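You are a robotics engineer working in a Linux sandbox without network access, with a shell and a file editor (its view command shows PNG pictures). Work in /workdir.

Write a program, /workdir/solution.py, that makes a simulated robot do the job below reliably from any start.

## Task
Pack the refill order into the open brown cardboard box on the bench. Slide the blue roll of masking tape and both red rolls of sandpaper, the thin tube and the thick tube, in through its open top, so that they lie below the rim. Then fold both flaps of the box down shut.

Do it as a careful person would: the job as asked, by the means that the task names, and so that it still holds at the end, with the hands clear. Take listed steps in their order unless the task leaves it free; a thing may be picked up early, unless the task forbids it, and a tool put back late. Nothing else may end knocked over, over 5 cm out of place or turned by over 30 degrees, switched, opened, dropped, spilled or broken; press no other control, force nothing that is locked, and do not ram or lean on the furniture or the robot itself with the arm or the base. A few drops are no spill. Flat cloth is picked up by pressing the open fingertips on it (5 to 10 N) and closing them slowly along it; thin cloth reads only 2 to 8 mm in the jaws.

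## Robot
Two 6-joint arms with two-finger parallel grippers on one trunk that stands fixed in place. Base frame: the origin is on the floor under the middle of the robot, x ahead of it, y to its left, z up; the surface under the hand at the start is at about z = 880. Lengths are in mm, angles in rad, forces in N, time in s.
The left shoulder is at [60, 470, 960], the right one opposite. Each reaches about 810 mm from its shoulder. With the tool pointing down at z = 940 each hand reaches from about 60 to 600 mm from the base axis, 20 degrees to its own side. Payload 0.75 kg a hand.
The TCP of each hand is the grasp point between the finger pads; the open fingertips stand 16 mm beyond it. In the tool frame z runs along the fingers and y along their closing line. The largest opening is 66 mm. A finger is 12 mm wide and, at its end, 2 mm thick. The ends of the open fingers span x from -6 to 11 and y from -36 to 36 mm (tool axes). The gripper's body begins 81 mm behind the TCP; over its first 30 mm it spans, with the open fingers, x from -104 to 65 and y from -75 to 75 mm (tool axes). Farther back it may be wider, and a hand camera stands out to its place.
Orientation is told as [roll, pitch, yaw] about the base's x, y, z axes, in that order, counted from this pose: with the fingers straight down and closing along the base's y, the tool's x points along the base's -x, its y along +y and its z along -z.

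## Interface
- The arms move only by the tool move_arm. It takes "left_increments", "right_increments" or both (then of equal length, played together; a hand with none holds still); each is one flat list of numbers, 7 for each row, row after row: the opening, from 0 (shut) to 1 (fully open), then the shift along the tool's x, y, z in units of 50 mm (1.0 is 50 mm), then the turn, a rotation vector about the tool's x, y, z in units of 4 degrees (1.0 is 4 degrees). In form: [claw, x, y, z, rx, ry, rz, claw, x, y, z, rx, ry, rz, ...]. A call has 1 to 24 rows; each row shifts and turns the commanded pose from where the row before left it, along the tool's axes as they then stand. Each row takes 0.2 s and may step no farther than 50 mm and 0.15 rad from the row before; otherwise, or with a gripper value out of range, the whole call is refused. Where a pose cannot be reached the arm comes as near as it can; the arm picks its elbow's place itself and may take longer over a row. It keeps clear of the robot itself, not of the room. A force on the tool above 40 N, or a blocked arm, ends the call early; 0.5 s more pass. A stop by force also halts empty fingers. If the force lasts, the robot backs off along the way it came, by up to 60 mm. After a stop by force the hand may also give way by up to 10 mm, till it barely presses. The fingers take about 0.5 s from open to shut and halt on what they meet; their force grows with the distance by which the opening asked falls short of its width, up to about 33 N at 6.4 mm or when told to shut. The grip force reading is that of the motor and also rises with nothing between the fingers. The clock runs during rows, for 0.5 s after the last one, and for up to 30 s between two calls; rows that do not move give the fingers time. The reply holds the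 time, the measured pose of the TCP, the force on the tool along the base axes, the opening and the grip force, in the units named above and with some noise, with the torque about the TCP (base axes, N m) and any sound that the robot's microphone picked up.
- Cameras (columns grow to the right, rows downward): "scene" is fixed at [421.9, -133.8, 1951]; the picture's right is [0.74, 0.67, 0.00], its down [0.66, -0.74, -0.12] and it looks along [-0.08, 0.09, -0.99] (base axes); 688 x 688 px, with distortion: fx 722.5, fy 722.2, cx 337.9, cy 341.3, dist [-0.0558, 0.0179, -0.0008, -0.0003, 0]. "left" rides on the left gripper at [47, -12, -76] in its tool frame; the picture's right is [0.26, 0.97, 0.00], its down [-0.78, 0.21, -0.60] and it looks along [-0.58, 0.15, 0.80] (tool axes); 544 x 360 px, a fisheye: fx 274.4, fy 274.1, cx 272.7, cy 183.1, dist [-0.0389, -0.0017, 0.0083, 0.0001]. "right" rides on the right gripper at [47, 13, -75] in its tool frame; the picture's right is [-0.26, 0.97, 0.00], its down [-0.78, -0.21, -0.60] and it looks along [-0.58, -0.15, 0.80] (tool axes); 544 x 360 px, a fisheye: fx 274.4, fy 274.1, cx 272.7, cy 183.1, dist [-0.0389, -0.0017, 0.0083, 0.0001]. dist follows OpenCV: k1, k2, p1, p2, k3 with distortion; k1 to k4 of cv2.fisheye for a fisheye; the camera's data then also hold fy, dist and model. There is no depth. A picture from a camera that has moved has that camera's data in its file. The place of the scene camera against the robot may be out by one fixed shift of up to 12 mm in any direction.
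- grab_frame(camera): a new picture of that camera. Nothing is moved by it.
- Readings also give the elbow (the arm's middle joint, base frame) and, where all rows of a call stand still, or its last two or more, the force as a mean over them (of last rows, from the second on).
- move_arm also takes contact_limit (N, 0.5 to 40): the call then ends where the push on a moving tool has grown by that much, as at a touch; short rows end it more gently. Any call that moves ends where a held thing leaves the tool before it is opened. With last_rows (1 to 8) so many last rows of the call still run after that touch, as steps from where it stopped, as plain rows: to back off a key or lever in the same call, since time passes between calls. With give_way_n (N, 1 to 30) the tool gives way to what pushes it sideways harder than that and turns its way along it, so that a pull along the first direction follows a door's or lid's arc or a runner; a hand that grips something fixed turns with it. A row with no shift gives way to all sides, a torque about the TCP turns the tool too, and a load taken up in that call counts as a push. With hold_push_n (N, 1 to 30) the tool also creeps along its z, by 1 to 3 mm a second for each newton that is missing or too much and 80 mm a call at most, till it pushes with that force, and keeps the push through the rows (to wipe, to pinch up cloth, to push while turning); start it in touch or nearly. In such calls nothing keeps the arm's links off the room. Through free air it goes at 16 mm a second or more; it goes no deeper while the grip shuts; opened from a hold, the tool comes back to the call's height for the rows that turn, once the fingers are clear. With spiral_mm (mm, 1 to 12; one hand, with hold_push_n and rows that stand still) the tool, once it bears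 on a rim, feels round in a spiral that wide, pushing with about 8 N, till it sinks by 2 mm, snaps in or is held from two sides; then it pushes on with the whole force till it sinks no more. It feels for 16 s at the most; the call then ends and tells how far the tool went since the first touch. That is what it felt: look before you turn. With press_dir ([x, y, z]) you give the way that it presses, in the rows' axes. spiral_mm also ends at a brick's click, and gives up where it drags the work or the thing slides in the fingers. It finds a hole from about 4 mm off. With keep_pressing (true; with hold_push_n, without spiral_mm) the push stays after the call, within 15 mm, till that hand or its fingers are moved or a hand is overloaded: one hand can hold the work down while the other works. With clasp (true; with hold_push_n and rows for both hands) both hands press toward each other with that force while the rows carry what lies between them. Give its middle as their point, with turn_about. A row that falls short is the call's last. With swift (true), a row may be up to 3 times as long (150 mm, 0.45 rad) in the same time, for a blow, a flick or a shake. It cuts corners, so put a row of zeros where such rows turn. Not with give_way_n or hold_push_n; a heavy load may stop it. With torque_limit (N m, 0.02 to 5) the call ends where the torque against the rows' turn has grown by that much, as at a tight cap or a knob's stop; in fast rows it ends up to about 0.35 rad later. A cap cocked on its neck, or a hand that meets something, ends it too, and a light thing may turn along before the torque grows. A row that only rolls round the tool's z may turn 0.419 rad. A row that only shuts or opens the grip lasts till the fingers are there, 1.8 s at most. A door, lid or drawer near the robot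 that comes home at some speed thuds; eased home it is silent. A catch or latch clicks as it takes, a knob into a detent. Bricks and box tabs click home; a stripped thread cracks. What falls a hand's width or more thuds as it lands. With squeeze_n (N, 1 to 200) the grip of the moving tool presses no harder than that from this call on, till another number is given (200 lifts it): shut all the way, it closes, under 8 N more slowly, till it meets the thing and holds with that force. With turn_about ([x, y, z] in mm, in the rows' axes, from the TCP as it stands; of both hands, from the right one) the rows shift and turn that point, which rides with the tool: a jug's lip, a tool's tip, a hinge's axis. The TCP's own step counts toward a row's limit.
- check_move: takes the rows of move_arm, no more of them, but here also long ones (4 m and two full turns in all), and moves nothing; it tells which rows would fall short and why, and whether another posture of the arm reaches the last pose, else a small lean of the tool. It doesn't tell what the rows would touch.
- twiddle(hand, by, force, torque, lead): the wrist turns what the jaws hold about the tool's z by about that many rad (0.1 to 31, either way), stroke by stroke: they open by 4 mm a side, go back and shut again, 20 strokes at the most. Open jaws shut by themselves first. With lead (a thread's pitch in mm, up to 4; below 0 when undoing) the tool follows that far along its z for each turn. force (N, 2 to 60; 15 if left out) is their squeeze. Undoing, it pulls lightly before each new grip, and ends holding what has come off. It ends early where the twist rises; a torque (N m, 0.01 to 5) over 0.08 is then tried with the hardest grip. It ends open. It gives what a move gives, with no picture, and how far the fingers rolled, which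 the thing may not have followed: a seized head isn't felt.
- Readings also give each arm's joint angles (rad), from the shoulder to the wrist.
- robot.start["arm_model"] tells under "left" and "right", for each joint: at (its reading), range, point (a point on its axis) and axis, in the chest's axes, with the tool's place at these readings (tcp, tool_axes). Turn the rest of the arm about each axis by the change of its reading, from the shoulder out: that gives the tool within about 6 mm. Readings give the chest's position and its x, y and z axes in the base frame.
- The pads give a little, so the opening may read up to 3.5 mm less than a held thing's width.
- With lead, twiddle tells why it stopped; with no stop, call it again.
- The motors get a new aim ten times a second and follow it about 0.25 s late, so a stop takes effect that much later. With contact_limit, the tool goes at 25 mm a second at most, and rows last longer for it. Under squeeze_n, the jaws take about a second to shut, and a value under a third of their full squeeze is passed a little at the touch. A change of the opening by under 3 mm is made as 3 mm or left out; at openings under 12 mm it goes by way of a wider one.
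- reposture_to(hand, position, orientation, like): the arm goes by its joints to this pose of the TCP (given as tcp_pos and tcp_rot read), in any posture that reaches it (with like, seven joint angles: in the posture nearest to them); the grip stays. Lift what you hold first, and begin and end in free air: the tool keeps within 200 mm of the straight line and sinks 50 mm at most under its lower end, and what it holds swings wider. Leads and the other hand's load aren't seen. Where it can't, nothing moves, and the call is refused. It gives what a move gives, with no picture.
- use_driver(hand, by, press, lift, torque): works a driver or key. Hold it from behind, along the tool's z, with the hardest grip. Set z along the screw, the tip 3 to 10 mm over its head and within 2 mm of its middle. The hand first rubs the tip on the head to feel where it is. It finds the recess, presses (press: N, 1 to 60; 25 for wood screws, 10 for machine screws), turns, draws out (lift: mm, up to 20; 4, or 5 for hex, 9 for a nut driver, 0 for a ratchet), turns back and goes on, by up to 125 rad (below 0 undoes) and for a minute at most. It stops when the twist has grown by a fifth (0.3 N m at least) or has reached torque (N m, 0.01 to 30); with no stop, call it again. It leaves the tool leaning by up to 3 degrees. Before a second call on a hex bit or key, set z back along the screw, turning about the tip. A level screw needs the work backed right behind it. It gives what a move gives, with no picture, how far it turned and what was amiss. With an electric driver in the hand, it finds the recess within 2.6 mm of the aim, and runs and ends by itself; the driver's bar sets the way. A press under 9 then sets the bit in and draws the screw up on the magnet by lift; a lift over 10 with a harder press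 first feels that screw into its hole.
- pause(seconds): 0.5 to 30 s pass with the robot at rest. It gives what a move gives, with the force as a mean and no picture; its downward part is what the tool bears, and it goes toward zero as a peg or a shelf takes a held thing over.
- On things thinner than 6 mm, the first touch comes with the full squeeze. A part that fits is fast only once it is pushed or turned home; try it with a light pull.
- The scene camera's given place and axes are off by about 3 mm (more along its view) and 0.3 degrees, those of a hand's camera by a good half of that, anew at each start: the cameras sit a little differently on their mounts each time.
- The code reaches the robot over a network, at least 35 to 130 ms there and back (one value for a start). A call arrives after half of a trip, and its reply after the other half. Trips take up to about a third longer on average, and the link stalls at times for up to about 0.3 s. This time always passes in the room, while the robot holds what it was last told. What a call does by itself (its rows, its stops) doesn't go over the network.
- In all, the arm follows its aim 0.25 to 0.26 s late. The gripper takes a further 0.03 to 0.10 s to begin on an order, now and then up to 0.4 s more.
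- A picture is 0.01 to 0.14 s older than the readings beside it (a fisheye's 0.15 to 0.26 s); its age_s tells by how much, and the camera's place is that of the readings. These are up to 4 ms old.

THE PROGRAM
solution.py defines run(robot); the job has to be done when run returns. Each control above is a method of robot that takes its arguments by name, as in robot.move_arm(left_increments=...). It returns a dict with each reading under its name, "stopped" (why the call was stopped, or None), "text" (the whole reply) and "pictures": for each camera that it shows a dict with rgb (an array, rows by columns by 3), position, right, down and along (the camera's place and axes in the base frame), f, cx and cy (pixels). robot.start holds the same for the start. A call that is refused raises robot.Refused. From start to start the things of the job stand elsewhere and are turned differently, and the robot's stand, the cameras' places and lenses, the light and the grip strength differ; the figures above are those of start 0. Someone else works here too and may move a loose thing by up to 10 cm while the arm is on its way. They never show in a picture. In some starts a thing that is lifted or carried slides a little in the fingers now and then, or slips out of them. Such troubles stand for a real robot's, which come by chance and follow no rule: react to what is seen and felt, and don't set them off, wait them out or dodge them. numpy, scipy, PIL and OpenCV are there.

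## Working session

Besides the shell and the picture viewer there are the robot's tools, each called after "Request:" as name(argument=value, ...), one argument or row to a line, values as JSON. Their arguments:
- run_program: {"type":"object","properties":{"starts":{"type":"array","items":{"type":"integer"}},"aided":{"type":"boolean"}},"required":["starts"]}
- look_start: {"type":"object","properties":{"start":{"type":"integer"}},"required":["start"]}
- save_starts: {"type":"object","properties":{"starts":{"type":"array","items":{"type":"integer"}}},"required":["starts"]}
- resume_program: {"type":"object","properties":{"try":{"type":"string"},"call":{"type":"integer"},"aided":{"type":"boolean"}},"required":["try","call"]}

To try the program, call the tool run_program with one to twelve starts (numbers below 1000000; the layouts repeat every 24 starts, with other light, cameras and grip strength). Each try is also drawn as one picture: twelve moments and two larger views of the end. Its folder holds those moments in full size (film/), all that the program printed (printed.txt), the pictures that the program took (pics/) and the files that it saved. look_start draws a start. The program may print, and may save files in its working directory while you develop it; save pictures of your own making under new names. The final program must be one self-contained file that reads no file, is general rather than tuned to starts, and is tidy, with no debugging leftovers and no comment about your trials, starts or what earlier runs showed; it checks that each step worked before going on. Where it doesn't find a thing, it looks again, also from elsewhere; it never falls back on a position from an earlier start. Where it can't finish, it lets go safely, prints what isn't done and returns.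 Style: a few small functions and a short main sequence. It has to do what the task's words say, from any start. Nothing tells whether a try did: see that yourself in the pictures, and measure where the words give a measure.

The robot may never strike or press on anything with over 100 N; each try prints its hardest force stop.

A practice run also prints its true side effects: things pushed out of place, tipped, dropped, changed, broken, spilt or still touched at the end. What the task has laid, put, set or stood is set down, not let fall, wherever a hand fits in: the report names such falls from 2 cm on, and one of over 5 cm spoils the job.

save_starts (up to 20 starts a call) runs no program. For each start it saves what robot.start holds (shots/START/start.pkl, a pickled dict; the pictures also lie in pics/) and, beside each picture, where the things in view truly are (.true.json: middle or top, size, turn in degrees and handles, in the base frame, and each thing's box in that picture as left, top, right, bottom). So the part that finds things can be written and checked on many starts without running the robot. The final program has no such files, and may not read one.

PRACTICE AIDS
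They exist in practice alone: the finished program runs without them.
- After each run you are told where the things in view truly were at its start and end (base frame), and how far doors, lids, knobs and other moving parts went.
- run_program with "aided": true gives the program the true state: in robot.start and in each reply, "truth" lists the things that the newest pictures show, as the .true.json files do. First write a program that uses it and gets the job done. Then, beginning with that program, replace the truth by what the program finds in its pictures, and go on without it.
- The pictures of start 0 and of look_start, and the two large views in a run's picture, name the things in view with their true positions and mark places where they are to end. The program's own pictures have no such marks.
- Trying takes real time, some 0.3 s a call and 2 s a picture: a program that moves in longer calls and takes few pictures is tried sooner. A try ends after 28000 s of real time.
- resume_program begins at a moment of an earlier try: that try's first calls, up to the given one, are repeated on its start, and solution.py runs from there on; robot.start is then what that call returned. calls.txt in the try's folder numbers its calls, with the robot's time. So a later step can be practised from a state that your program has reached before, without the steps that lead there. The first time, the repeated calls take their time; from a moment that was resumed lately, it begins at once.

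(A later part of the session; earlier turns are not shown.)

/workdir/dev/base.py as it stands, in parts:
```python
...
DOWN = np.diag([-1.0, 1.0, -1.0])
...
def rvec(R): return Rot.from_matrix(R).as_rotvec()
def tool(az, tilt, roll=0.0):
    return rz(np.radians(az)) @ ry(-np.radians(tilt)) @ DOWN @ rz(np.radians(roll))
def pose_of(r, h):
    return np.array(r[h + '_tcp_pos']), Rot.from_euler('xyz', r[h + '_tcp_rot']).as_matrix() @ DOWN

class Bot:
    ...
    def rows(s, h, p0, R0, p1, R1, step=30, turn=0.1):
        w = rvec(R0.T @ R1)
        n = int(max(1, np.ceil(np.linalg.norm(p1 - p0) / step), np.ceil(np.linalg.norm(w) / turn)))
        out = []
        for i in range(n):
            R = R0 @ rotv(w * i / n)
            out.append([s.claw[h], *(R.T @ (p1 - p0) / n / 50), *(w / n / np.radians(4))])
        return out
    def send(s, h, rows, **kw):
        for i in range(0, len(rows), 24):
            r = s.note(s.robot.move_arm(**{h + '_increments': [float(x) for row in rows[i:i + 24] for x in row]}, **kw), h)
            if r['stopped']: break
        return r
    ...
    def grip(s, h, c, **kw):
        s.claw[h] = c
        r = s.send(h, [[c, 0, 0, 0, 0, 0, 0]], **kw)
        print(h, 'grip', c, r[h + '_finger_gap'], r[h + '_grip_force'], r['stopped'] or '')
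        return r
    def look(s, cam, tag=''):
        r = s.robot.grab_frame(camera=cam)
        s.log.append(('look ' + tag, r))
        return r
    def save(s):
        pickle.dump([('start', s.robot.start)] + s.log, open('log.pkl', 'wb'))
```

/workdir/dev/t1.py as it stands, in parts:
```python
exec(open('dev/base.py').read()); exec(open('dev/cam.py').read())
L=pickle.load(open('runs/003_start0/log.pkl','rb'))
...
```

View /workdir/dev/z.png

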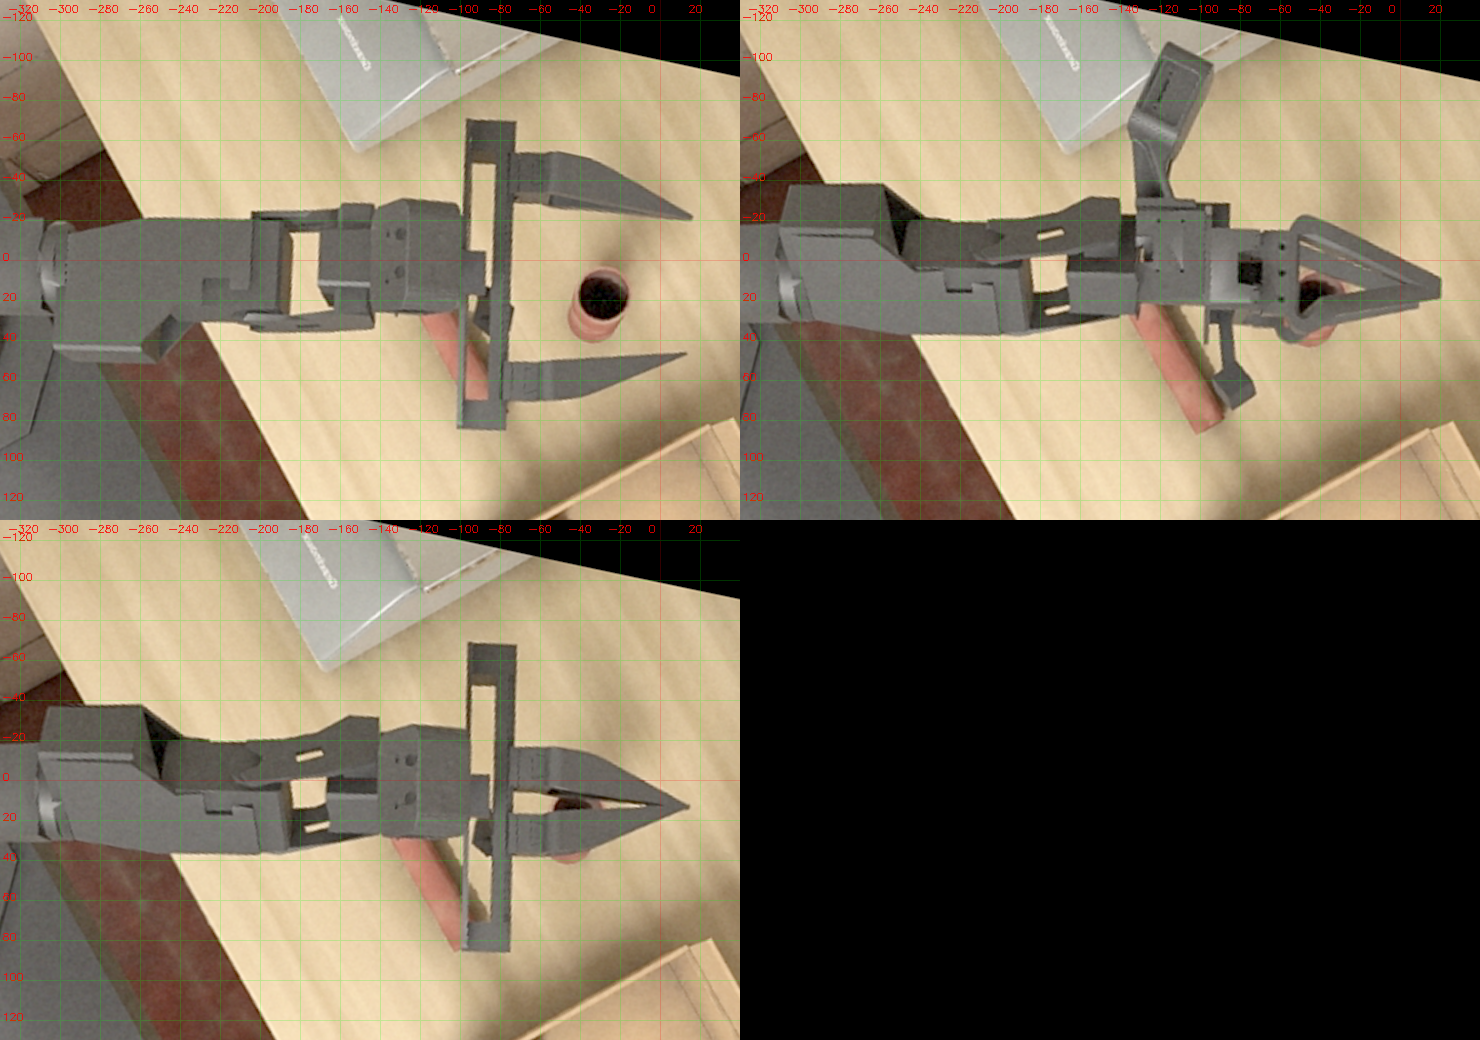

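```bash
cd /workdir; cat > dev/kin.py <<'EOF'
SHOULDER = {'left': np.array([60., 470, 960]), 'right': np.array([60., -470, 960])}
UPPER, KINK, FORE, HAND = 305.85, 0.196, 300.0, 199.8
def RZ(a):
    a = np.asarray(a, float); c, s, o = np.cos(a), np.sin(a), np.zeros_like(a)
    return np.stack([c, -s, o, s, c, o, o, o, o + 1], -1).reshape(a.shape + (3, 3))
def RY(a):
    a = np.asarray(a, float); c, s, o = np.cos(a), np.sin(a), np.zeros_like(a)
    return np.stack([c, o, s, o, o + 1, o, -s, o, c], -1).reshape(a.shape + (3, 3))
def RX(a):
    a = np.asarray(a, float); c, s, o = np.cos(a), np.sin(a), np.zeros_like(a)
    return np.stack([o + 1, o, o, o, c, -s, o, s, c], -1).reshape(a.shape + (3, 3))
def fk(h, q):
    q = np.asarray(q, float)
    A = RZ(q[..., 0])
    F = A @ RY(q[..., 1] + q[..., 2])
    e = SHOULDER[h] + UPPER * (A @ RY(q[..., 1] + KINK))[..., 2]
    w = e + FORE * F[..., 2]
    R = F @ RZ(q[..., 3]) @ RY(q[..., 4]) @ RZ(q[..., 5])
    return w + HAND * R[..., 2], R, e, w
def ik(h, p, R):
    d = p - HAND * R[..., 2] - SHOULDER[h]
    L = np.linalg.norm(d, axis=-1)
    a = np.arctan2(d[..., 1], d[..., 0])
    bend = np.arccos(np.clip((L**2 - UPPER**2 - FORE**2) / (2 * UPPER * FORE), -1, 1))
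    q1 = np.arccos(d[..., 2] / L) - np.arctan2(FORE * np.sin(bend), UPPER + FORE * np.cos(bend)) - KINK
    q2 = bend + KINK
    W = np.swapaxes(RZ(a) @ RY(q1 + q2), -1, -2) @ R
    q = np.stack([a, q1, q2, np.arctan2(W[..., 1, 2], W[..., 0, 2]), np.arccos(np.clip(W[..., 2, 2], -1, 1)), np.arctan2(W[..., 2, 1], -W[..., 2, 0])], -1)
    return q, L
def joints(r, h):
    q = np.array(r[h + '_joint angles'])[[0, 1, 3, 4, 5, 6]]
    return q * ([-1, 1, 1, -1, 1, -1] if h == 'left' else 1)
def hand_balls(h, gap):
    B = []
    for s in (-1, 1):
        for z, x, y0, y1 in [(14, 5, 0, 3), (2, 8, 0, 8), (-10, 13, 0, 14), (-24, 19, 1, 20), (-38, 25, 3, 25), (-50, 28, 4, 27), (-65, 20, 5, 27)]:
            r = (y1 - y0) / 2
            for u in (-1, 1):
                B.append([2 + u * max(x - r * .8, 0), s * (gap / 2 + y0 + r), z, r])
        for y, x in [(68, 15), (52, 17), (36, 20), (18, 24), (0, 24)]:
            for u in (-1, 1):
                for z in (-84, -93): B.append([u * x, s * y, z, 10])
        for x, z in [(-100, -122), (-93, -104), (-70, -126), (-68, -112)]:
            B.append([x, s * 12, z, 13])
    B += [[55, 12 if h == 'right' else -12, -82, 13], [40, 0, -88, 10], [-45, 0, -124, 15]]
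    B += [[0, 0, z, 36] for z in (-120, -145, -170, -200)]
    return np.unique(np.array(B, float), axis=0)
def slab(P, lo, hi):
    d = np.maximum(lo - P, P - hi)
    return np.linalg.norm(np.maximum(d, 0), axis=-1) + np.minimum(d.max(-1), 0)
def box_dist(P, c, fa=115, ba=88):
    P = P - [c[0], c[1], 880]
    ring = np.abs(slab(P[..., :2], np.array([-98, -128]), np.array([98, 128]))) - 2
    d = np.hypot(np.maximum(ring, 0), np.maximum(P[..., 2] - 100, 0))
    for s, a in ((-1, fa), (1, ba)):
        a = np.radians(a); u, w = 101 - s * P[..., 0], P[..., 2] - 102
        Q = np.stack([u * np.cos(a) + w * np.sin(a), P[..., 1], -u * np.sin(a) + w * np.cos(a)], -1)
        d = np.minimum(d, slab(Q, np.array([0, -130, -2]), np.array([100, 130, 2])))
    return d
EOF
cat > dev/t2.py <<'EOF'
exec(open('dev/base.py').read()); exec(open('dev/kin.py').read())
s=pickle.load(open('shots/0/start.pkl','rb'))
for h in ('left','right'):
    q=joints(s,h); p,R,e,w=fk(h,q); p0,R0=pose_of(s,h); print(p-p0,np.degrees(rvec(R@R0.T)),ik(h,p0,R0)[0]-q)
rng=np.random.default_rng(0)
def score(h,c,X,rad,Lmax):
    x,y,psi,th,lam,s,roll,dz=X.T
    T=RZ(psi)
    R=T@RX(lam)@RY(-th)@DOWN@RZ(np.round(roll)*np.pi)
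    ctr=np.stack([c[0]+x,c[1]+y,884+rad+dz],-1)
    p=ctr-s[:,None]*T[...,0]
    q,L=ik(h,p,R)
    B=hand_balls(h,2*rad+12)
    P=p[:,None]+B[:,:3]@np.swapaxes(R,-1,-2)
    d=(box_dist(P,c)-B[:,3]).min(1)
    _,_,e,w=fk(h,q)
    A=w[:,None]+(e-w)[:,None]*np.linspace(0.1,1,10)[:,None]
    d=np.minimum(d,(box_dist(A,c)-40).min(1))
    ends=ctr[:,None]+np.array([-57,57])[:,None]*T[:,None,:,0]
    din=np.minimum(96-np.abs(ends[...,0]-c[0])-rad*np.abs(np.sin(psi))[:,None],126-np.abs(ends[...,1]-c[1])-rad*np.abs(np.cos(psi))[:,None]).min(1)
    d=np.minimum(d,din)
    return np.minimum(d,30)-2*np.maximum(L-Lmax,0)-np.maximum(884-(P[...,2]-B[:,3]).min(1)-6,0),q,L
def best(h,c,rad,Lmax=598,dz=0,lam=.6,th=(-.9,.9)):
    lo=np.array([-80,-110,-np.pi,th[0],-lam,-42,0,dz]); hi=np.array([80,110,np.pi,th[1],lam,42,1,dz])
    X=rng.uniform(lo,hi,(6000,8))
    for it in range(12):
        sc,q,L=score(h,c,X,rad,Lmax); o=np.argsort(-sc)[:60]; E=X[o]; top=(sc[o[0]],X[o[0]],q[o[0]],L[o[0]])
        X=np.clip(np.vstack([E,np.repeat(E,15,0)+rng.normal(size=(900,8))*(hi-lo)*0.08*0.78**it]),lo,hi)
    x=top[1]
    print(h,c,'rad',rad,'dz',dz,'clear %.1f'%top[0],'xy',x[:2].round(),'psi,th,lam',np.degrees(x[2:5]).round(),'s %.0f'%x[5],'roll',round(x[6]),'q',top[2].round(2),'L %.0f'%top[3])
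for c in [(470,120),(470,70),(520,20),(470,20),(470,-30)]:
    for rad in (13,20):
        for dz in (0,12):
            best('right',c,rad,dz=dz)
EOF
time python3 dev/t2.py
```

```text
[-0.09117491  0.38001829  0.27874903] [ 6.98155960e-04  8.06378564e-02 -2.75334282e-06] [-1.56451516e-03 -9.45968475e-04  1.81400465e-03 -2.46242733e-05
 -2.27543477e-03 -1.57370434e-03]
[ 0.04202631  0.36443113 -0.30098324] [-0.03917225  0.02724177 -0.02743187] [-3.27779391e-04 -1.80813341e-03  1.68340022e-03 -8.72890731e-05
 -7.03295408e-04 -8.52956913e-04]
right (470, 120) rad 13 dz 0 clear 10.0 xy [ -4. -27.] psi,th,lam [50. 42.  8.] s -34 roll 0 q [0.92 1.07 0.52 0.1  0.8  0.05] L 598
right (470, 120) rad 13 dz 12 clear 14.5 xy [16. 22.] psi,th,lam [-139.  -40.  -25.] s -16 roll 1 q [0.91 1.07 0.52 0.27 0.8  0.24] L 598
right (470, 120) rad 20 dz 0 clear 13.0 xy [ 7. 11.] psi,th,lam [40. 39. 23.] s 4 roll 0 q [0.92 1.06 0.53 0.24 0.8  0.26] L 597
right (470, 120) rad 20 dz 12 clear 17.0 xy [12. 22.] psi,th,lam [-137.  -42.  -25.] s -8 roll 1 q [0.91 1.06 0.52 0.3  0.76 0.2 ] L 598
right (470, 70) rad 13 dz 0 clear 21.7 xy [17. -3.] psi,th,lam [-125.  -38.   -8.] s 13 roll 1 q [ 0.85  0.95  0.74  0.24  0.8  -0.16] L 584
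right (470, 70) rad 13 dz 12 clear 27.3 xy [17.  2.] psi,th,lam [-55. -29.  29.] s 17 roll 1 q [ 0.82  1.04  0.52  0.46  1.04 -1.61] L 598
right (470, 70) rad 20 dz 0 clear 24.7 xy [22. -2.] psi,th,lam [-57. -27.  28.] s 20 roll 1 q [ 0.83  1.04  0.52  0.4   1.03 -1.55] L 598
right (470, 70) rad 20 dz 12 clear 28.3 xy [-2. 36.] psi,th,lam [125.  33. -31.] s 13 roll 0 q [ 0.81  1.04  0.53  0.56  1.01 -1.7 ] L 597
right (520, 20) rad 13 dz 0 clear 19.3 xy [30. 26.] psi,th,lam [59. 34. 10.] s 29 roll 0 q [ 0.71  0.99  0.64  0.38  1.01 -0.38] L 591
right (520, 20) rad 13 dz 12 clear 26.7 xy [16.  3.] psi,th,lam [-55. -28.  29.] s 13 roll 1 q [ 0.7   1.04  0.53  0.51  1.09 -1.74] L 598
right (520, 20) rad 20 dz 0 clear 22.0 xy [15. 14.] psi,th,lam [57. 37. 16.] s 4 roll 0 q [ 0.7   0.98  0.66  0.48  0.97 -0.37] L 590
right (520, 20) rad 20 dz 12 clear 27.9 xy [ 6. 19.] psi,th,lam [126.  30. -31.] s 4 roll 0 q [ 0.69  1.03  0.54  0.55  1.08 -1.79] L 597
right (470, 20) rad 13 dz 0 clear 27.0 xy [-10.  12.] psi,th,lam [-43. -36.  19.] s 16 roll 1 q [ 0.73  1.05  0.54  0.67  1.35 -1.85] L 597
right (470, 20) rad 13 dz 12 clear 30.0 xy [ 1. 13.] psi,th,lam [140.  37. -25.] s -25 roll 0 q [ 0.73  1.04  0.55  0.72  1.31 -1.96] L 596
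right (470, 20) rad 20 dz 0 clear 30.0 xy [7. 3.] psi,th,lam [-43. -38.  22.] s 40 roll 1 q [ 0.73  1.06  0.53  0.73  1.33 -1.9 ] L 597
right (470, 20) rad 20 dz 12 clear 30.0 xy [8. 8.] psi,th,lam [137.  40. -26.] s -34 roll 0 q [ 0.72  1.    0.62  0.78  1.25 -1.99] L 592
right (470, -30) rad 13 dz 0 clear 28.4 xy [ 0. -6.] psi,th,lam [139.  31. -12.] s -33 roll 0 q [ 0.69  0.89  0.8   0.59  1.38 -1.9 ] L 578
right (470, -30) rad 13 dz 12 clear 30.0 xy [-14.  28.] psi,th,lam [-43. -32.  22.] s -1 roll 1 q [ 0.68  0.82  0.93  0.66  1.18 -2.02] L 565
right (470, -30) rad 20 dz 0 clear 30.0 xy [5. 9.] psi,th,lam [-43. -32.  21.] s 25 roll 1 q [ 0.68  0.84  0.92  0.66  1.2  -2.01] L 567
right (470, -30) rad 20 dz 12 clear 30.0 xy [ 3. 28.] psi,th,lam [138.  34. -25.] s -22 roll 0 q [ 0.69  0.85  0.88  0.72  1.19 -2.06] L 571
real	0m11.576s
user	0m10.760s
sys	0m0.730s
```

```bash
cd /workdir; cat > dev/mv.py <<'EOF'
class Bot2(Bot):
    def __init__(s, robot):
        super().__init__(robot)
        s.cmd = {h: pose_of(s.r, h) for h in SHOULDER}
    def follow(s, h, poses, **kw):
        p0, R0 = s.cmd[h]; rows = []
        for p, R in poses:
            rows += s.rows(h, p0, R0, np.array(p, float), R, kw.pop('step', 45) if False else 45, 0.14); p0, R0 = np.array(p, float), R
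        r = s.send(h, rows, **kw)
        s.cmd[h] = (p0, R0)
        p1, R1 = pose_of(r, h)
        ex = [l for l in r['text'].split('\n') if not l.startswith(('left_', 'right_', 'chest', 'time', 'right joints', 'left joints'))]
        print(h, p0.round(), 'err', (p1 - p0).round(1), np.degrees(rvec(R1 @ R0.T)).round(1), 'dq', np.degrees(joints(r, h) - ik(h, p0, R0)[0]).round(1), 'F', r[h + '_ft_force'], r['stopped'] or '', ex or '')
        if r['stopped']: s.cmd[h] = (p1, R1)
        return r
    def goj(s, h, p, R, **kw):
        q0 = ik(h, *s.cmd[h])[0]; q1, L = ik(h, np.array(p, float), R)
        if L > 603: print('far', L)
        P, Rs = fk(h, np.linspace(q0, q1, 50))[:2]
        n = int(max(1, np.ceil(np.linalg.norm(np.diff(P, axis=0), axis=1).max() * 49 / 35), np.ceil(np.abs(q1 - q0).max() / 0.12), np.ceil(max(np.linalg.norm(rvec(a.T @ b)) for a, b in zip(Rs, Rs[1:])) * 49 / 0.12)))
        P, Rs = fk(h, np.linspace(q0, q1, n + 1)[1:])[:2]
        return s.follow(h, list(zip(P, Rs)), **kw)
def thing(r, name, size=None):
    return [t for t in r['truth'] if t['name'] == name and (size is None or t['size'][0] == size)][0]
EOF
cat > dev/e2.py <<'EOF'
def run(robot):
    b = Bot2(robot)
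    c = np.array(thing(robot.start, 'packing box')['centre']); c[2] = 0
    for h, s in (('right', 1), ('left', -1)):
        o = 'left' if h == 'right' else 'right'
        b.goj(o, [300, 470 * s, 1160], tool(0, 0))
        for p, R in [([-60, -100, 1150], (30, 10, 0)), ([-40, -40, 1120], (50, 30, 0)), ([0, 0, 1100], (50, 42, 0)), ([0, 0, 1030], (50, 42, 0)), ([0, 0, 970], (50, 42, 0)), ([0, 0, 1100], (50, 42, 0)),
                     ([0, -20, 1110], (70, 45, 25)), ([0, -20, 1110], (70, 45, -25)), ([-30, -60, 1120], (50, 30, 80)), ([-30, -60, 1120], (50, 30, -80)), ([0, -230, 1060], (90, 0, 0)), ([0, -230, 1030], (90, 30, 0)), ([0, -260, 1060], (90, 60, 0))]:
            b.goj(h, c + np.array(p) * [1, s, 1], tool(R[0] * s, R[1], R[2] * s))
            b.look(h, 'cal')
        b.goj(h, c + [-60, -230 * s, 1150], tool(30 * s, 10))
    b.goj('left', [300, 470, 1160], tool(0, 0))
    h = 'right'
    b.grip(h, 0)
    R = tool(60, 25)
    def arc(side, a, off=12, rad=70):
        a = np.radians(a)
        u = rad * np.cos(a) - off * np.sin(a); w = rad * np.sin(a) + off * np.cos(a)
        return c + [side * (101 - u), -80, 982 + w] - 14 * R[:, 2]
    def flaps():
        r = b.look('scene'); print('flaps', [(t['name'], t.get('now'), t.get('centre')) for t in r['truth'] if 'box' in t['name']])
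    b.goj(h, arc(-1, 140) + [0, 0, 110], R)
    b.follow(h, [(arc(-1, 140), R)])
    b.follow(h, [(arc(-1, a), R) for a in range(130, 59, -10)]); flaps()
    b.follow(h, [(arc(-1, 110), R)]); flaps()
    b.follow(h, [(arc(-1, a), R) for a in range(100, 19, -10)]); flaps()
    b.follow(h, [(arc(-1, 70), R)]); flaps()
    b.follow(h, [(arc(-1, a), R) for a in range(60, 9, -10)] + [(arc(-1, 0, 0), R)]); flaps()
    b.follow(h, [(arc(-1, 0, -10), R)], contact_limit=10); flaps()
    b.follow(h, [(arc(-1, 0, 130), R)]); flaps()
    robot.pause(seconds=10); flaps()
    b.save()
EOF
cat dev/base.py dev/kin.py dev/mv.py dev/e2.py > solution.py
```

```text
(no output)
```

Request:
run_program(
  starts=[0],
  aided=true,
)

```text
start 0: the program ran to its end; ended at 104 s after 76 calls; force stops 0; side effects: none; picture: runs/004_start0/film.png
truly, at the start (base frame, mm): sanding sleeve middle [440.0, -247.0, 893.0], turned 0.0 degrees; packing box inside top [470.0, 20.0, 884.0], turned -90.0 degrees; sanding sleeve middle [546.0, -224.0, 937.0], turned -3.0 degrees; masking tape middle [424.0, 251.0, 892.0], turned -93.0 degrees; packing box front flap middle [348.0, 20.0, 1028.0], turned to 115.0 degrees (shut 0.0, open 200.0); packing box back flap middle [569.0, 20.0, 1032.0], turned to 88.0 degrees (shut 0.0, open 200.0); grimy cabinet lock middle [359.0, 540.0, 890.0], turned -88.0 degrees; ultrasonic bath start button middle [477.0, 510.0, 916.0], slid to -0.0 (shut 0.0, open 4.0); grimy cabinet lock middle [429.0, 540.0, 890.0], turned -90.0 degrees; packing box middle [470.0, 20.0, 930.0], turned -90.0 degrees; tarnished brass finger plate middle [355.0, 740.0, 886.0], turned -94.0 degrees; polisher mop middle [595.0, 731.0, 1050.0], turned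 to -0.0 degrees (shut 0.0, open 360.0)
truly, at the end (base frame, mm): sanding sleeve middle [440.0, -247.0, 893.0], turned 0.0 degrees; sanding sleeve middle [546.0, -224.0, 937.0], turned -3.0 degrees; masking tape middle [424.0, 251.0, 892.0], turned -93.0 degrees; packing box front flap middle [421.0, 22.0, 982.0], turned to -0.0 degrees (shut 0.0, open 200.0); packing box back flap middle [571.0, 22.0, 1032.0], turned to 88.0 degrees (shut 0.0, open 200.0); packing box middle [472.0, 22.0, 930.0], turned -90.0 degrees; grimy cabinet lock middle [359.0, 540.0, 890.0], turned -88.0 degrees; ultrasonic bath start button middle [477.0, 510.0, 916.0], slid to -0.0 (shut 0.0, open 4.0); grimy cabinet lock middle [429.0, 540.0, 890.0], turned -90.0 degrees; tarnished brass finger plate middle [355.0, 740.0, 886.0], turned -94.0 degrees; index card middle [750.0, 0.0, 881.0], turned 0.0 degrees; ink pad middle [725.0, 150.0, 888.0], turned -90.0 degrees; oak coaster middle [786.0, -107.0, 902.0], turned -98.0 degrees; oak coaster middle [789.0, -107.0, 893.0], turned -94.0 degrees; oak coaster middle [788.0, -108.0, 884.0], turned -93.0 degrees
truly, parts that move: packing box front flap turns from 0 (shut) to 200 (open) degrees: 115 at the start, -0 to 116.3 on the way, -0 at the end; packing box back flap turns from 0 (shut) to 200 (open) degrees: 88 at the start, 88 to 88 on the way, 88 at the end; ultrasonic bath start button slides from 0 (shut) to 4 (open) mm: -0 at the start, -0 to -0 on the way, -0 at the end; polisher mop turns from 0 (shut) to 360 (open) degrees: -0 at the start, -0 to -0 on the way, -0 at the end; foam drawer slides from 0 (shut) to 357 (open) mm: 0 at the start, 0 to 0 on the way, 0 at the end; paper drawer slides from 0 (shut) to 357 (open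) mm: 0 at the start, 0 to 0 on the way, 0 at the end
, -8.2]  
flaps [('packing box inside', None, None), ('packing box front flap', 68.7, [387.0, 20.0, 1029.0]), ('packing box back flap', 88.0, [569.0, 20.0, 1032.0]), ('packing box', None, [470.0, 20.0, 930.0])]
right [ 331.  -65. 1056.] err [  3.1   1.3 -13. ] [-1.3  1.  -0. ] dq [-0.3  1.7 -0.2  0.2  0.3 -0.4] F [11.0, 15.0, 4.9]  
flaps [('packing box inside', None, None), ('packing box front flap', 68.6, [387.0, 20.0, 1029.0]), ('packing box back flap', 88.0, [569.0, 20.0, 1032.0]), ('packing box', None, [470.0, 20.0, 930.0])]
right [ 428.  -65. 1030.] err [-1.8 -0.7  4.1] [-0.1  0.3  0.1] dq [ 0.1 -0.2 -0.5  0.1  1.   0.1] F [-9.7, -8.9, -1.4]  
flaps [('packing box front flap', 27.7, [413.0, 20.0, 1006.0]), ('packing box back flap', 88.0, [569.0, 20.0, 1032.0]), ('packing box', None, [470.0, 20.0, 930.0])]
right [ 379.  -65. 1065.] err [  6.7   2.1 -14.3] [-0.9  0.9  0.1] dq [-0.6  2.  -0.6  0.4 -0.2 -0.8] F [13.1, 13.5, 3.4]  
flaps [('packing box inside', None, None), ('packing box front flap', 25.6, [414.0, 20.0, 1004.0]), ('packing box back flap', 88.0, [569.0, 20.0, 1032.0]), ('packing box', None, [470.0, 20.0, 930.0])]
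right [436. -65. 995.] err [1.2 2.1 9.3] [ 0.3 -0.3  0.1] dq [ 0.1  0.  -1.6 -0.   1.2  0.2] F [2.7, 3.6, 11.0]  ['heard: thud']
flaps [('packing box front flap', -0.0, [419.0, 20.0, 982.0]), ('packing box back flap', 88.0, [570.0, 20.0, 1032.0]), ('packing box', None, [470.0, 20.0, 930.0])]
right [436. -65. 985.] err [ 2.8  3.5 18.9] [ 1.2 -1.  -0. ] dq [-0.  -0.6 -2.4  0.1  1.4  0.2] F [-6.4, -6.0, -3.5] stopped in row 1 (right hand): the force on the tool changed by as much as was asked; the commanded pose now lies on the row's line, as far along as the tool got ["stopped in row 1 (right hand): the force on the tool changed by as much as was asked; the commanded pose now lies on the row's line, as far along as the tool got"]
flaps [('packing box front flap', -0.0, [421.0, 22.0, 982.0]), ('packing box back flap', 88.0, [571.0, 22.0, 1032.0]), ('packing box', None, [472.0, 22.0, 930.0])]
right [ 436.  -65. 1125.] err [0.4 0.4 6.1] [ 0.6 -0.5  0.1] dq [-0.1  0.  -1.   0.2  0.3 -0.2] F [-15.2, -18.3, -12.4]  
flaps [('packing box front flap', -0.0, [421.0, 22.0, 982.0]), ('packing box back flap', 88.0, [571.0, 22.0, 1032.0]), ('packing box', None, [472.0, 22.0, 930.0])]
flaps [('packing box front flap', -0.0, [421.0, 22.0, 982.0]), ('packing box back flap', 88.0, [571.0, 22.0, 1032.0]), ('packing box', None, [472.0, 22.0, 930.0])]
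```

```bash
cd /workdir; cut -c1-150 runs/004_start0/printed.txt | head -36; python3 -c "
import pickle,cv2,numpy as np
L=pickle.load(open('runs/004_start0/log.pkl','rb'))
ims=[list(r['pictures'].values())[0]['rgb'][:,:,::-1] for t,r in L if t=='look cal'][:12]
cv2.imwrite('dev/z.png',np.vstack([np.hstack(ims[i:i+3]) for i in range(0,12,3)]))
"
```

```text
left [ 300.  470. 1160.] err [ 1.6  0.  -1.4] [-0.   1.1  0.2] dq [-0.   1.  -0.5 -0.   0.7 -0.2] F [12.6, 0.9, 11.0]  
far 625.161500427626
right [ 400.  -92. 1138.] err [-0.7 -1.4  1.1] [ 0.4  0.3 -0.1] dq [-0.2 -2.6  4.7  0.7 -2.2  0.3] F [-8.6, -8.5, -5.8]  
right [ 430.  -20. 1120.] err [  5.9   1.2 -19.1] [-1.3  1.5 -0.6] dq [-0.5  1.9 -0.1  0.2  0.3  0.1] F [20.4, 24.3, 12.5]  
right [ 470.   20. 1100.] err [-2.8  0.5  5.7] [0.2 0.2 0. ] dq [ 0.2 -0.1 -0.8  0.2  0.9  0.3] F [-1.5, -0.3, 4.6]  
right [ 470.   20. 1030.] err [ -0.9   2.6 -15.9] [-1.3  1.5  0.2] dq [ 0.1  1.8 -1.   0.3  1.2 -0.1] F [15.2, 18.7, 3.7]  
right [470.  20. 970.] err [-1.1  2.7  2.7] [0.1 0.2 0.2] dq [ 0.2  0.1 -0.8  0.3  0.7 -0.2] F [4.2, 4.6, 5.8]  
right [ 470.   20. 1100.] err [-0.6 -0.4 -4.3] [-0.2  0.4 -0.2] dq [-0.  -0.1  0.9  0.1 -0.3  0.1] F [-12.9, -14.2, -10.0]  
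right [ 470.    0. 1110.] err [  3.6   2.5 -20.5] [-1.4  1.3 -0. ] dq [-0.   1.9 -0.1 -0.2  0.2 -0. ] F [19.7, 18.7, 6.9]  
right [ 470.    0. 1110.] err [  2.8   2.2 -18.8] [-1.1  1.8 -0.3] dq [-0.1  1.7 -0.1  0.2  0.3  0.5] F [5.1, 5.8, -2.4]  
right [ 440.  -40. 1120.] err [  5.7   2.3 -18.5] [-0.9  1.4  0.2] dq [-0.5  1.9  0.1  0.8 -0.3 -0.7] F [9.8, 9.3, -0.6]  
right [ 440.  -40. 1120.] err [  3.5   2.4 -15.4] [-1.   1.2 -0.3] dq [-0.1  1.7 -0.3  0.1  0.3  0.1] F [18.9, 20.1, 11.7]  
right [ 470. -210. 1060.] err [ 3.6  4.4 -4.7] [0.3 0.4 0.7] dq [-0.   1.5 -1.4  0.5  0.2 -0.6] F [13.5, 8.0, 4.9]  
right [ 470. -210. 1030.] err [  1.9   0.1 -10.9] [-0.7  1.6  0.1] dq [-0.   1.7 -0.6 -0.2  0.6  0.2] F [18.4, 7.5, 3.1]  
right [ 470. -240. 1060.] err [  3.4   0.5 -10.5] [-0.3  1.6 -0.1] dq [-0.   1.6 -0.5 -0.2  0.1  0.4] F [16.0, 2.6, -0.7]  
right [ 410. -210. 1150.] err [  5.    1.1 -11.7] [-0.5  1.5  0.2] dq [-0.6  1.5  0.2  0.7 -0.1 -0.8] F [-0.2, -1.7, -7.7]  
right [ 300. -470. 1160.] err [ 6.3 -0.1 -2.1] [0.9 0.3 0.1] dq [-0.7  1.2 -0.6  1.  -0.3 -0.6] F [11.0, 1.9, 7.4]  
left [ 410.  120. 1150.] err [ 0.4 -0.8 -2. ] [0.7 0.2 0. ] dq [-0.2  1.8 -2.8  0.5  1.9  0.2] F [-2.7, 2.3, 0.4]  
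left [ 430.   60. 1120.] err [  3.7  -3.3 -21.5] [2.2 1.5 0.2] dq [-0.1  2.3 -0.4  0.6  0.7 -0.2] F [19.9, -19.5, 10.0]  
left [ 470.   20. 1100.] err [-2.7 -1.1  0.4] [ 0.6 -0.  -0.1] dq [-0.4  0.1 -0.4  0.6  0.7 -0.3] F [1.2, -3.6, 7.7]  
left [ 470.   20. 1030.] err [ 0.2 -1.1 -0.7] [ 0.6 -0.  -0.1] dq [-0.2  0.4 -0.6  0.5  0.7 -0.3] F [2.1, -2.8, 6.5]  
left [470.  20. 970.] err [-0.4 -1.1  1.5] [ 0.5 -0.1 -0.2] dq [-0.2  0.1 -0.7  0.6  0.8 -0.2] F [2.2, -3.0, 6.0]  
left [ 470.   20. 1100.] err [  2.   -4.  -29.8] [ 2.2  1.7 -0.3] dq [-0.2  2.4  0.7  0.1 -0.3  0.2] F [-2.4, 1.8, -8.3]  
left [ 470.   40. 1110.] err [  5.5  -5.5 -23.7] [2.  0.9 0. ] dq [-0.4  2.7 -0.7  1.1 -0.  -0.3] F [17.9, -16.5, 5.0]  
left [ 470.   40. 1110.] err [  3.5  -3.9 -23.7] [1.9 1.7 0.1] dq [-0.3  2.3 -0.3  0.8  0.2 -0.6] F [6.0, -5.0, -3.0]  
left [ 440.   80. 1120.] err [  2.7  -3.8 -21.3] [ 1.9  1.1 -0.1] dq [-0.3  1.9  0.5  0.5 -0.1 -0. ] F [7.1, -5.6, -0.7]  
left [ 440.   80. 1120.] err [  2.2  -3.2 -18.8] [1.8 1.4 0.2] dq [-0.2  1.8  0.2  0.6  0.2 -0.4] F [-0.6, 0.6, -6.0]  
left [ 470.  250. 1060.] err [-2.6 -3.1  3.9] [-0.2 -0.7 -0.4] dq [-0.6 -0.7  0.4  0.2 -0.4 -0.2] F [1.9, -1.9, 4.5]  
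left [ 470.  250. 1030.] err [  1.9  -1.4 -13.1] [ 1.3  1.5 -0.2] dq [-0.3  1.8 -0.5  0.9  0.3 -0.5] F [19.4, -5.7, 3.4]  
left [ 470.  280. 1060.] err [  5.1  -0.6 -13.5] [ 1.2  1.3 -0.2] dq [-0.3  1.9 -0.9  1.2 -0.3 -0.4] F [18.9, -1.4, -1.3]  
left [ 410.  250. 1150.] err [  4.1  -2.7 -13.3] [ 1.   1.8 -0.2] dq [ 0.   1.8 -0.1 -0.1  0.4  0.2] F [-1.0, 1.3, -9.9]  
left [ 300.  470. 1160.] err [ 7.3  0.  -3.1] [ 0.   0.4 -0.2] dq [-0.1  1.4 -0.6 -0.  -0.4  0.2] F [12.4, -0.5, 8.7]  
right grip 0 0.0 23.1 
right [ 305.  -65. 1140.] err [-0.1 -5.6  2.9] [-0.3  0.2 -0.3] dq [-0.3 -0.5  0.1 -0.   0.9  0. ] F [-7.2, -13.8, -6.9]  
right [ 305.  -65. 1030.] err [1.1 1.3 2.7] [-0.6  0.4 -0. ] dq [ 0.   0.7 -1.6 -0.1  1.6 -0.1] F [6.4, 7.6, 4.8]  
right [ 391.  -65. 1061.] err [-2.1 -0.6  1.8] [0.1 0.  0. ] dq [ 0.2 -0.4  0.2 -0.   0.   0.1] F [-12.4, -12.9, -8.2]  
```

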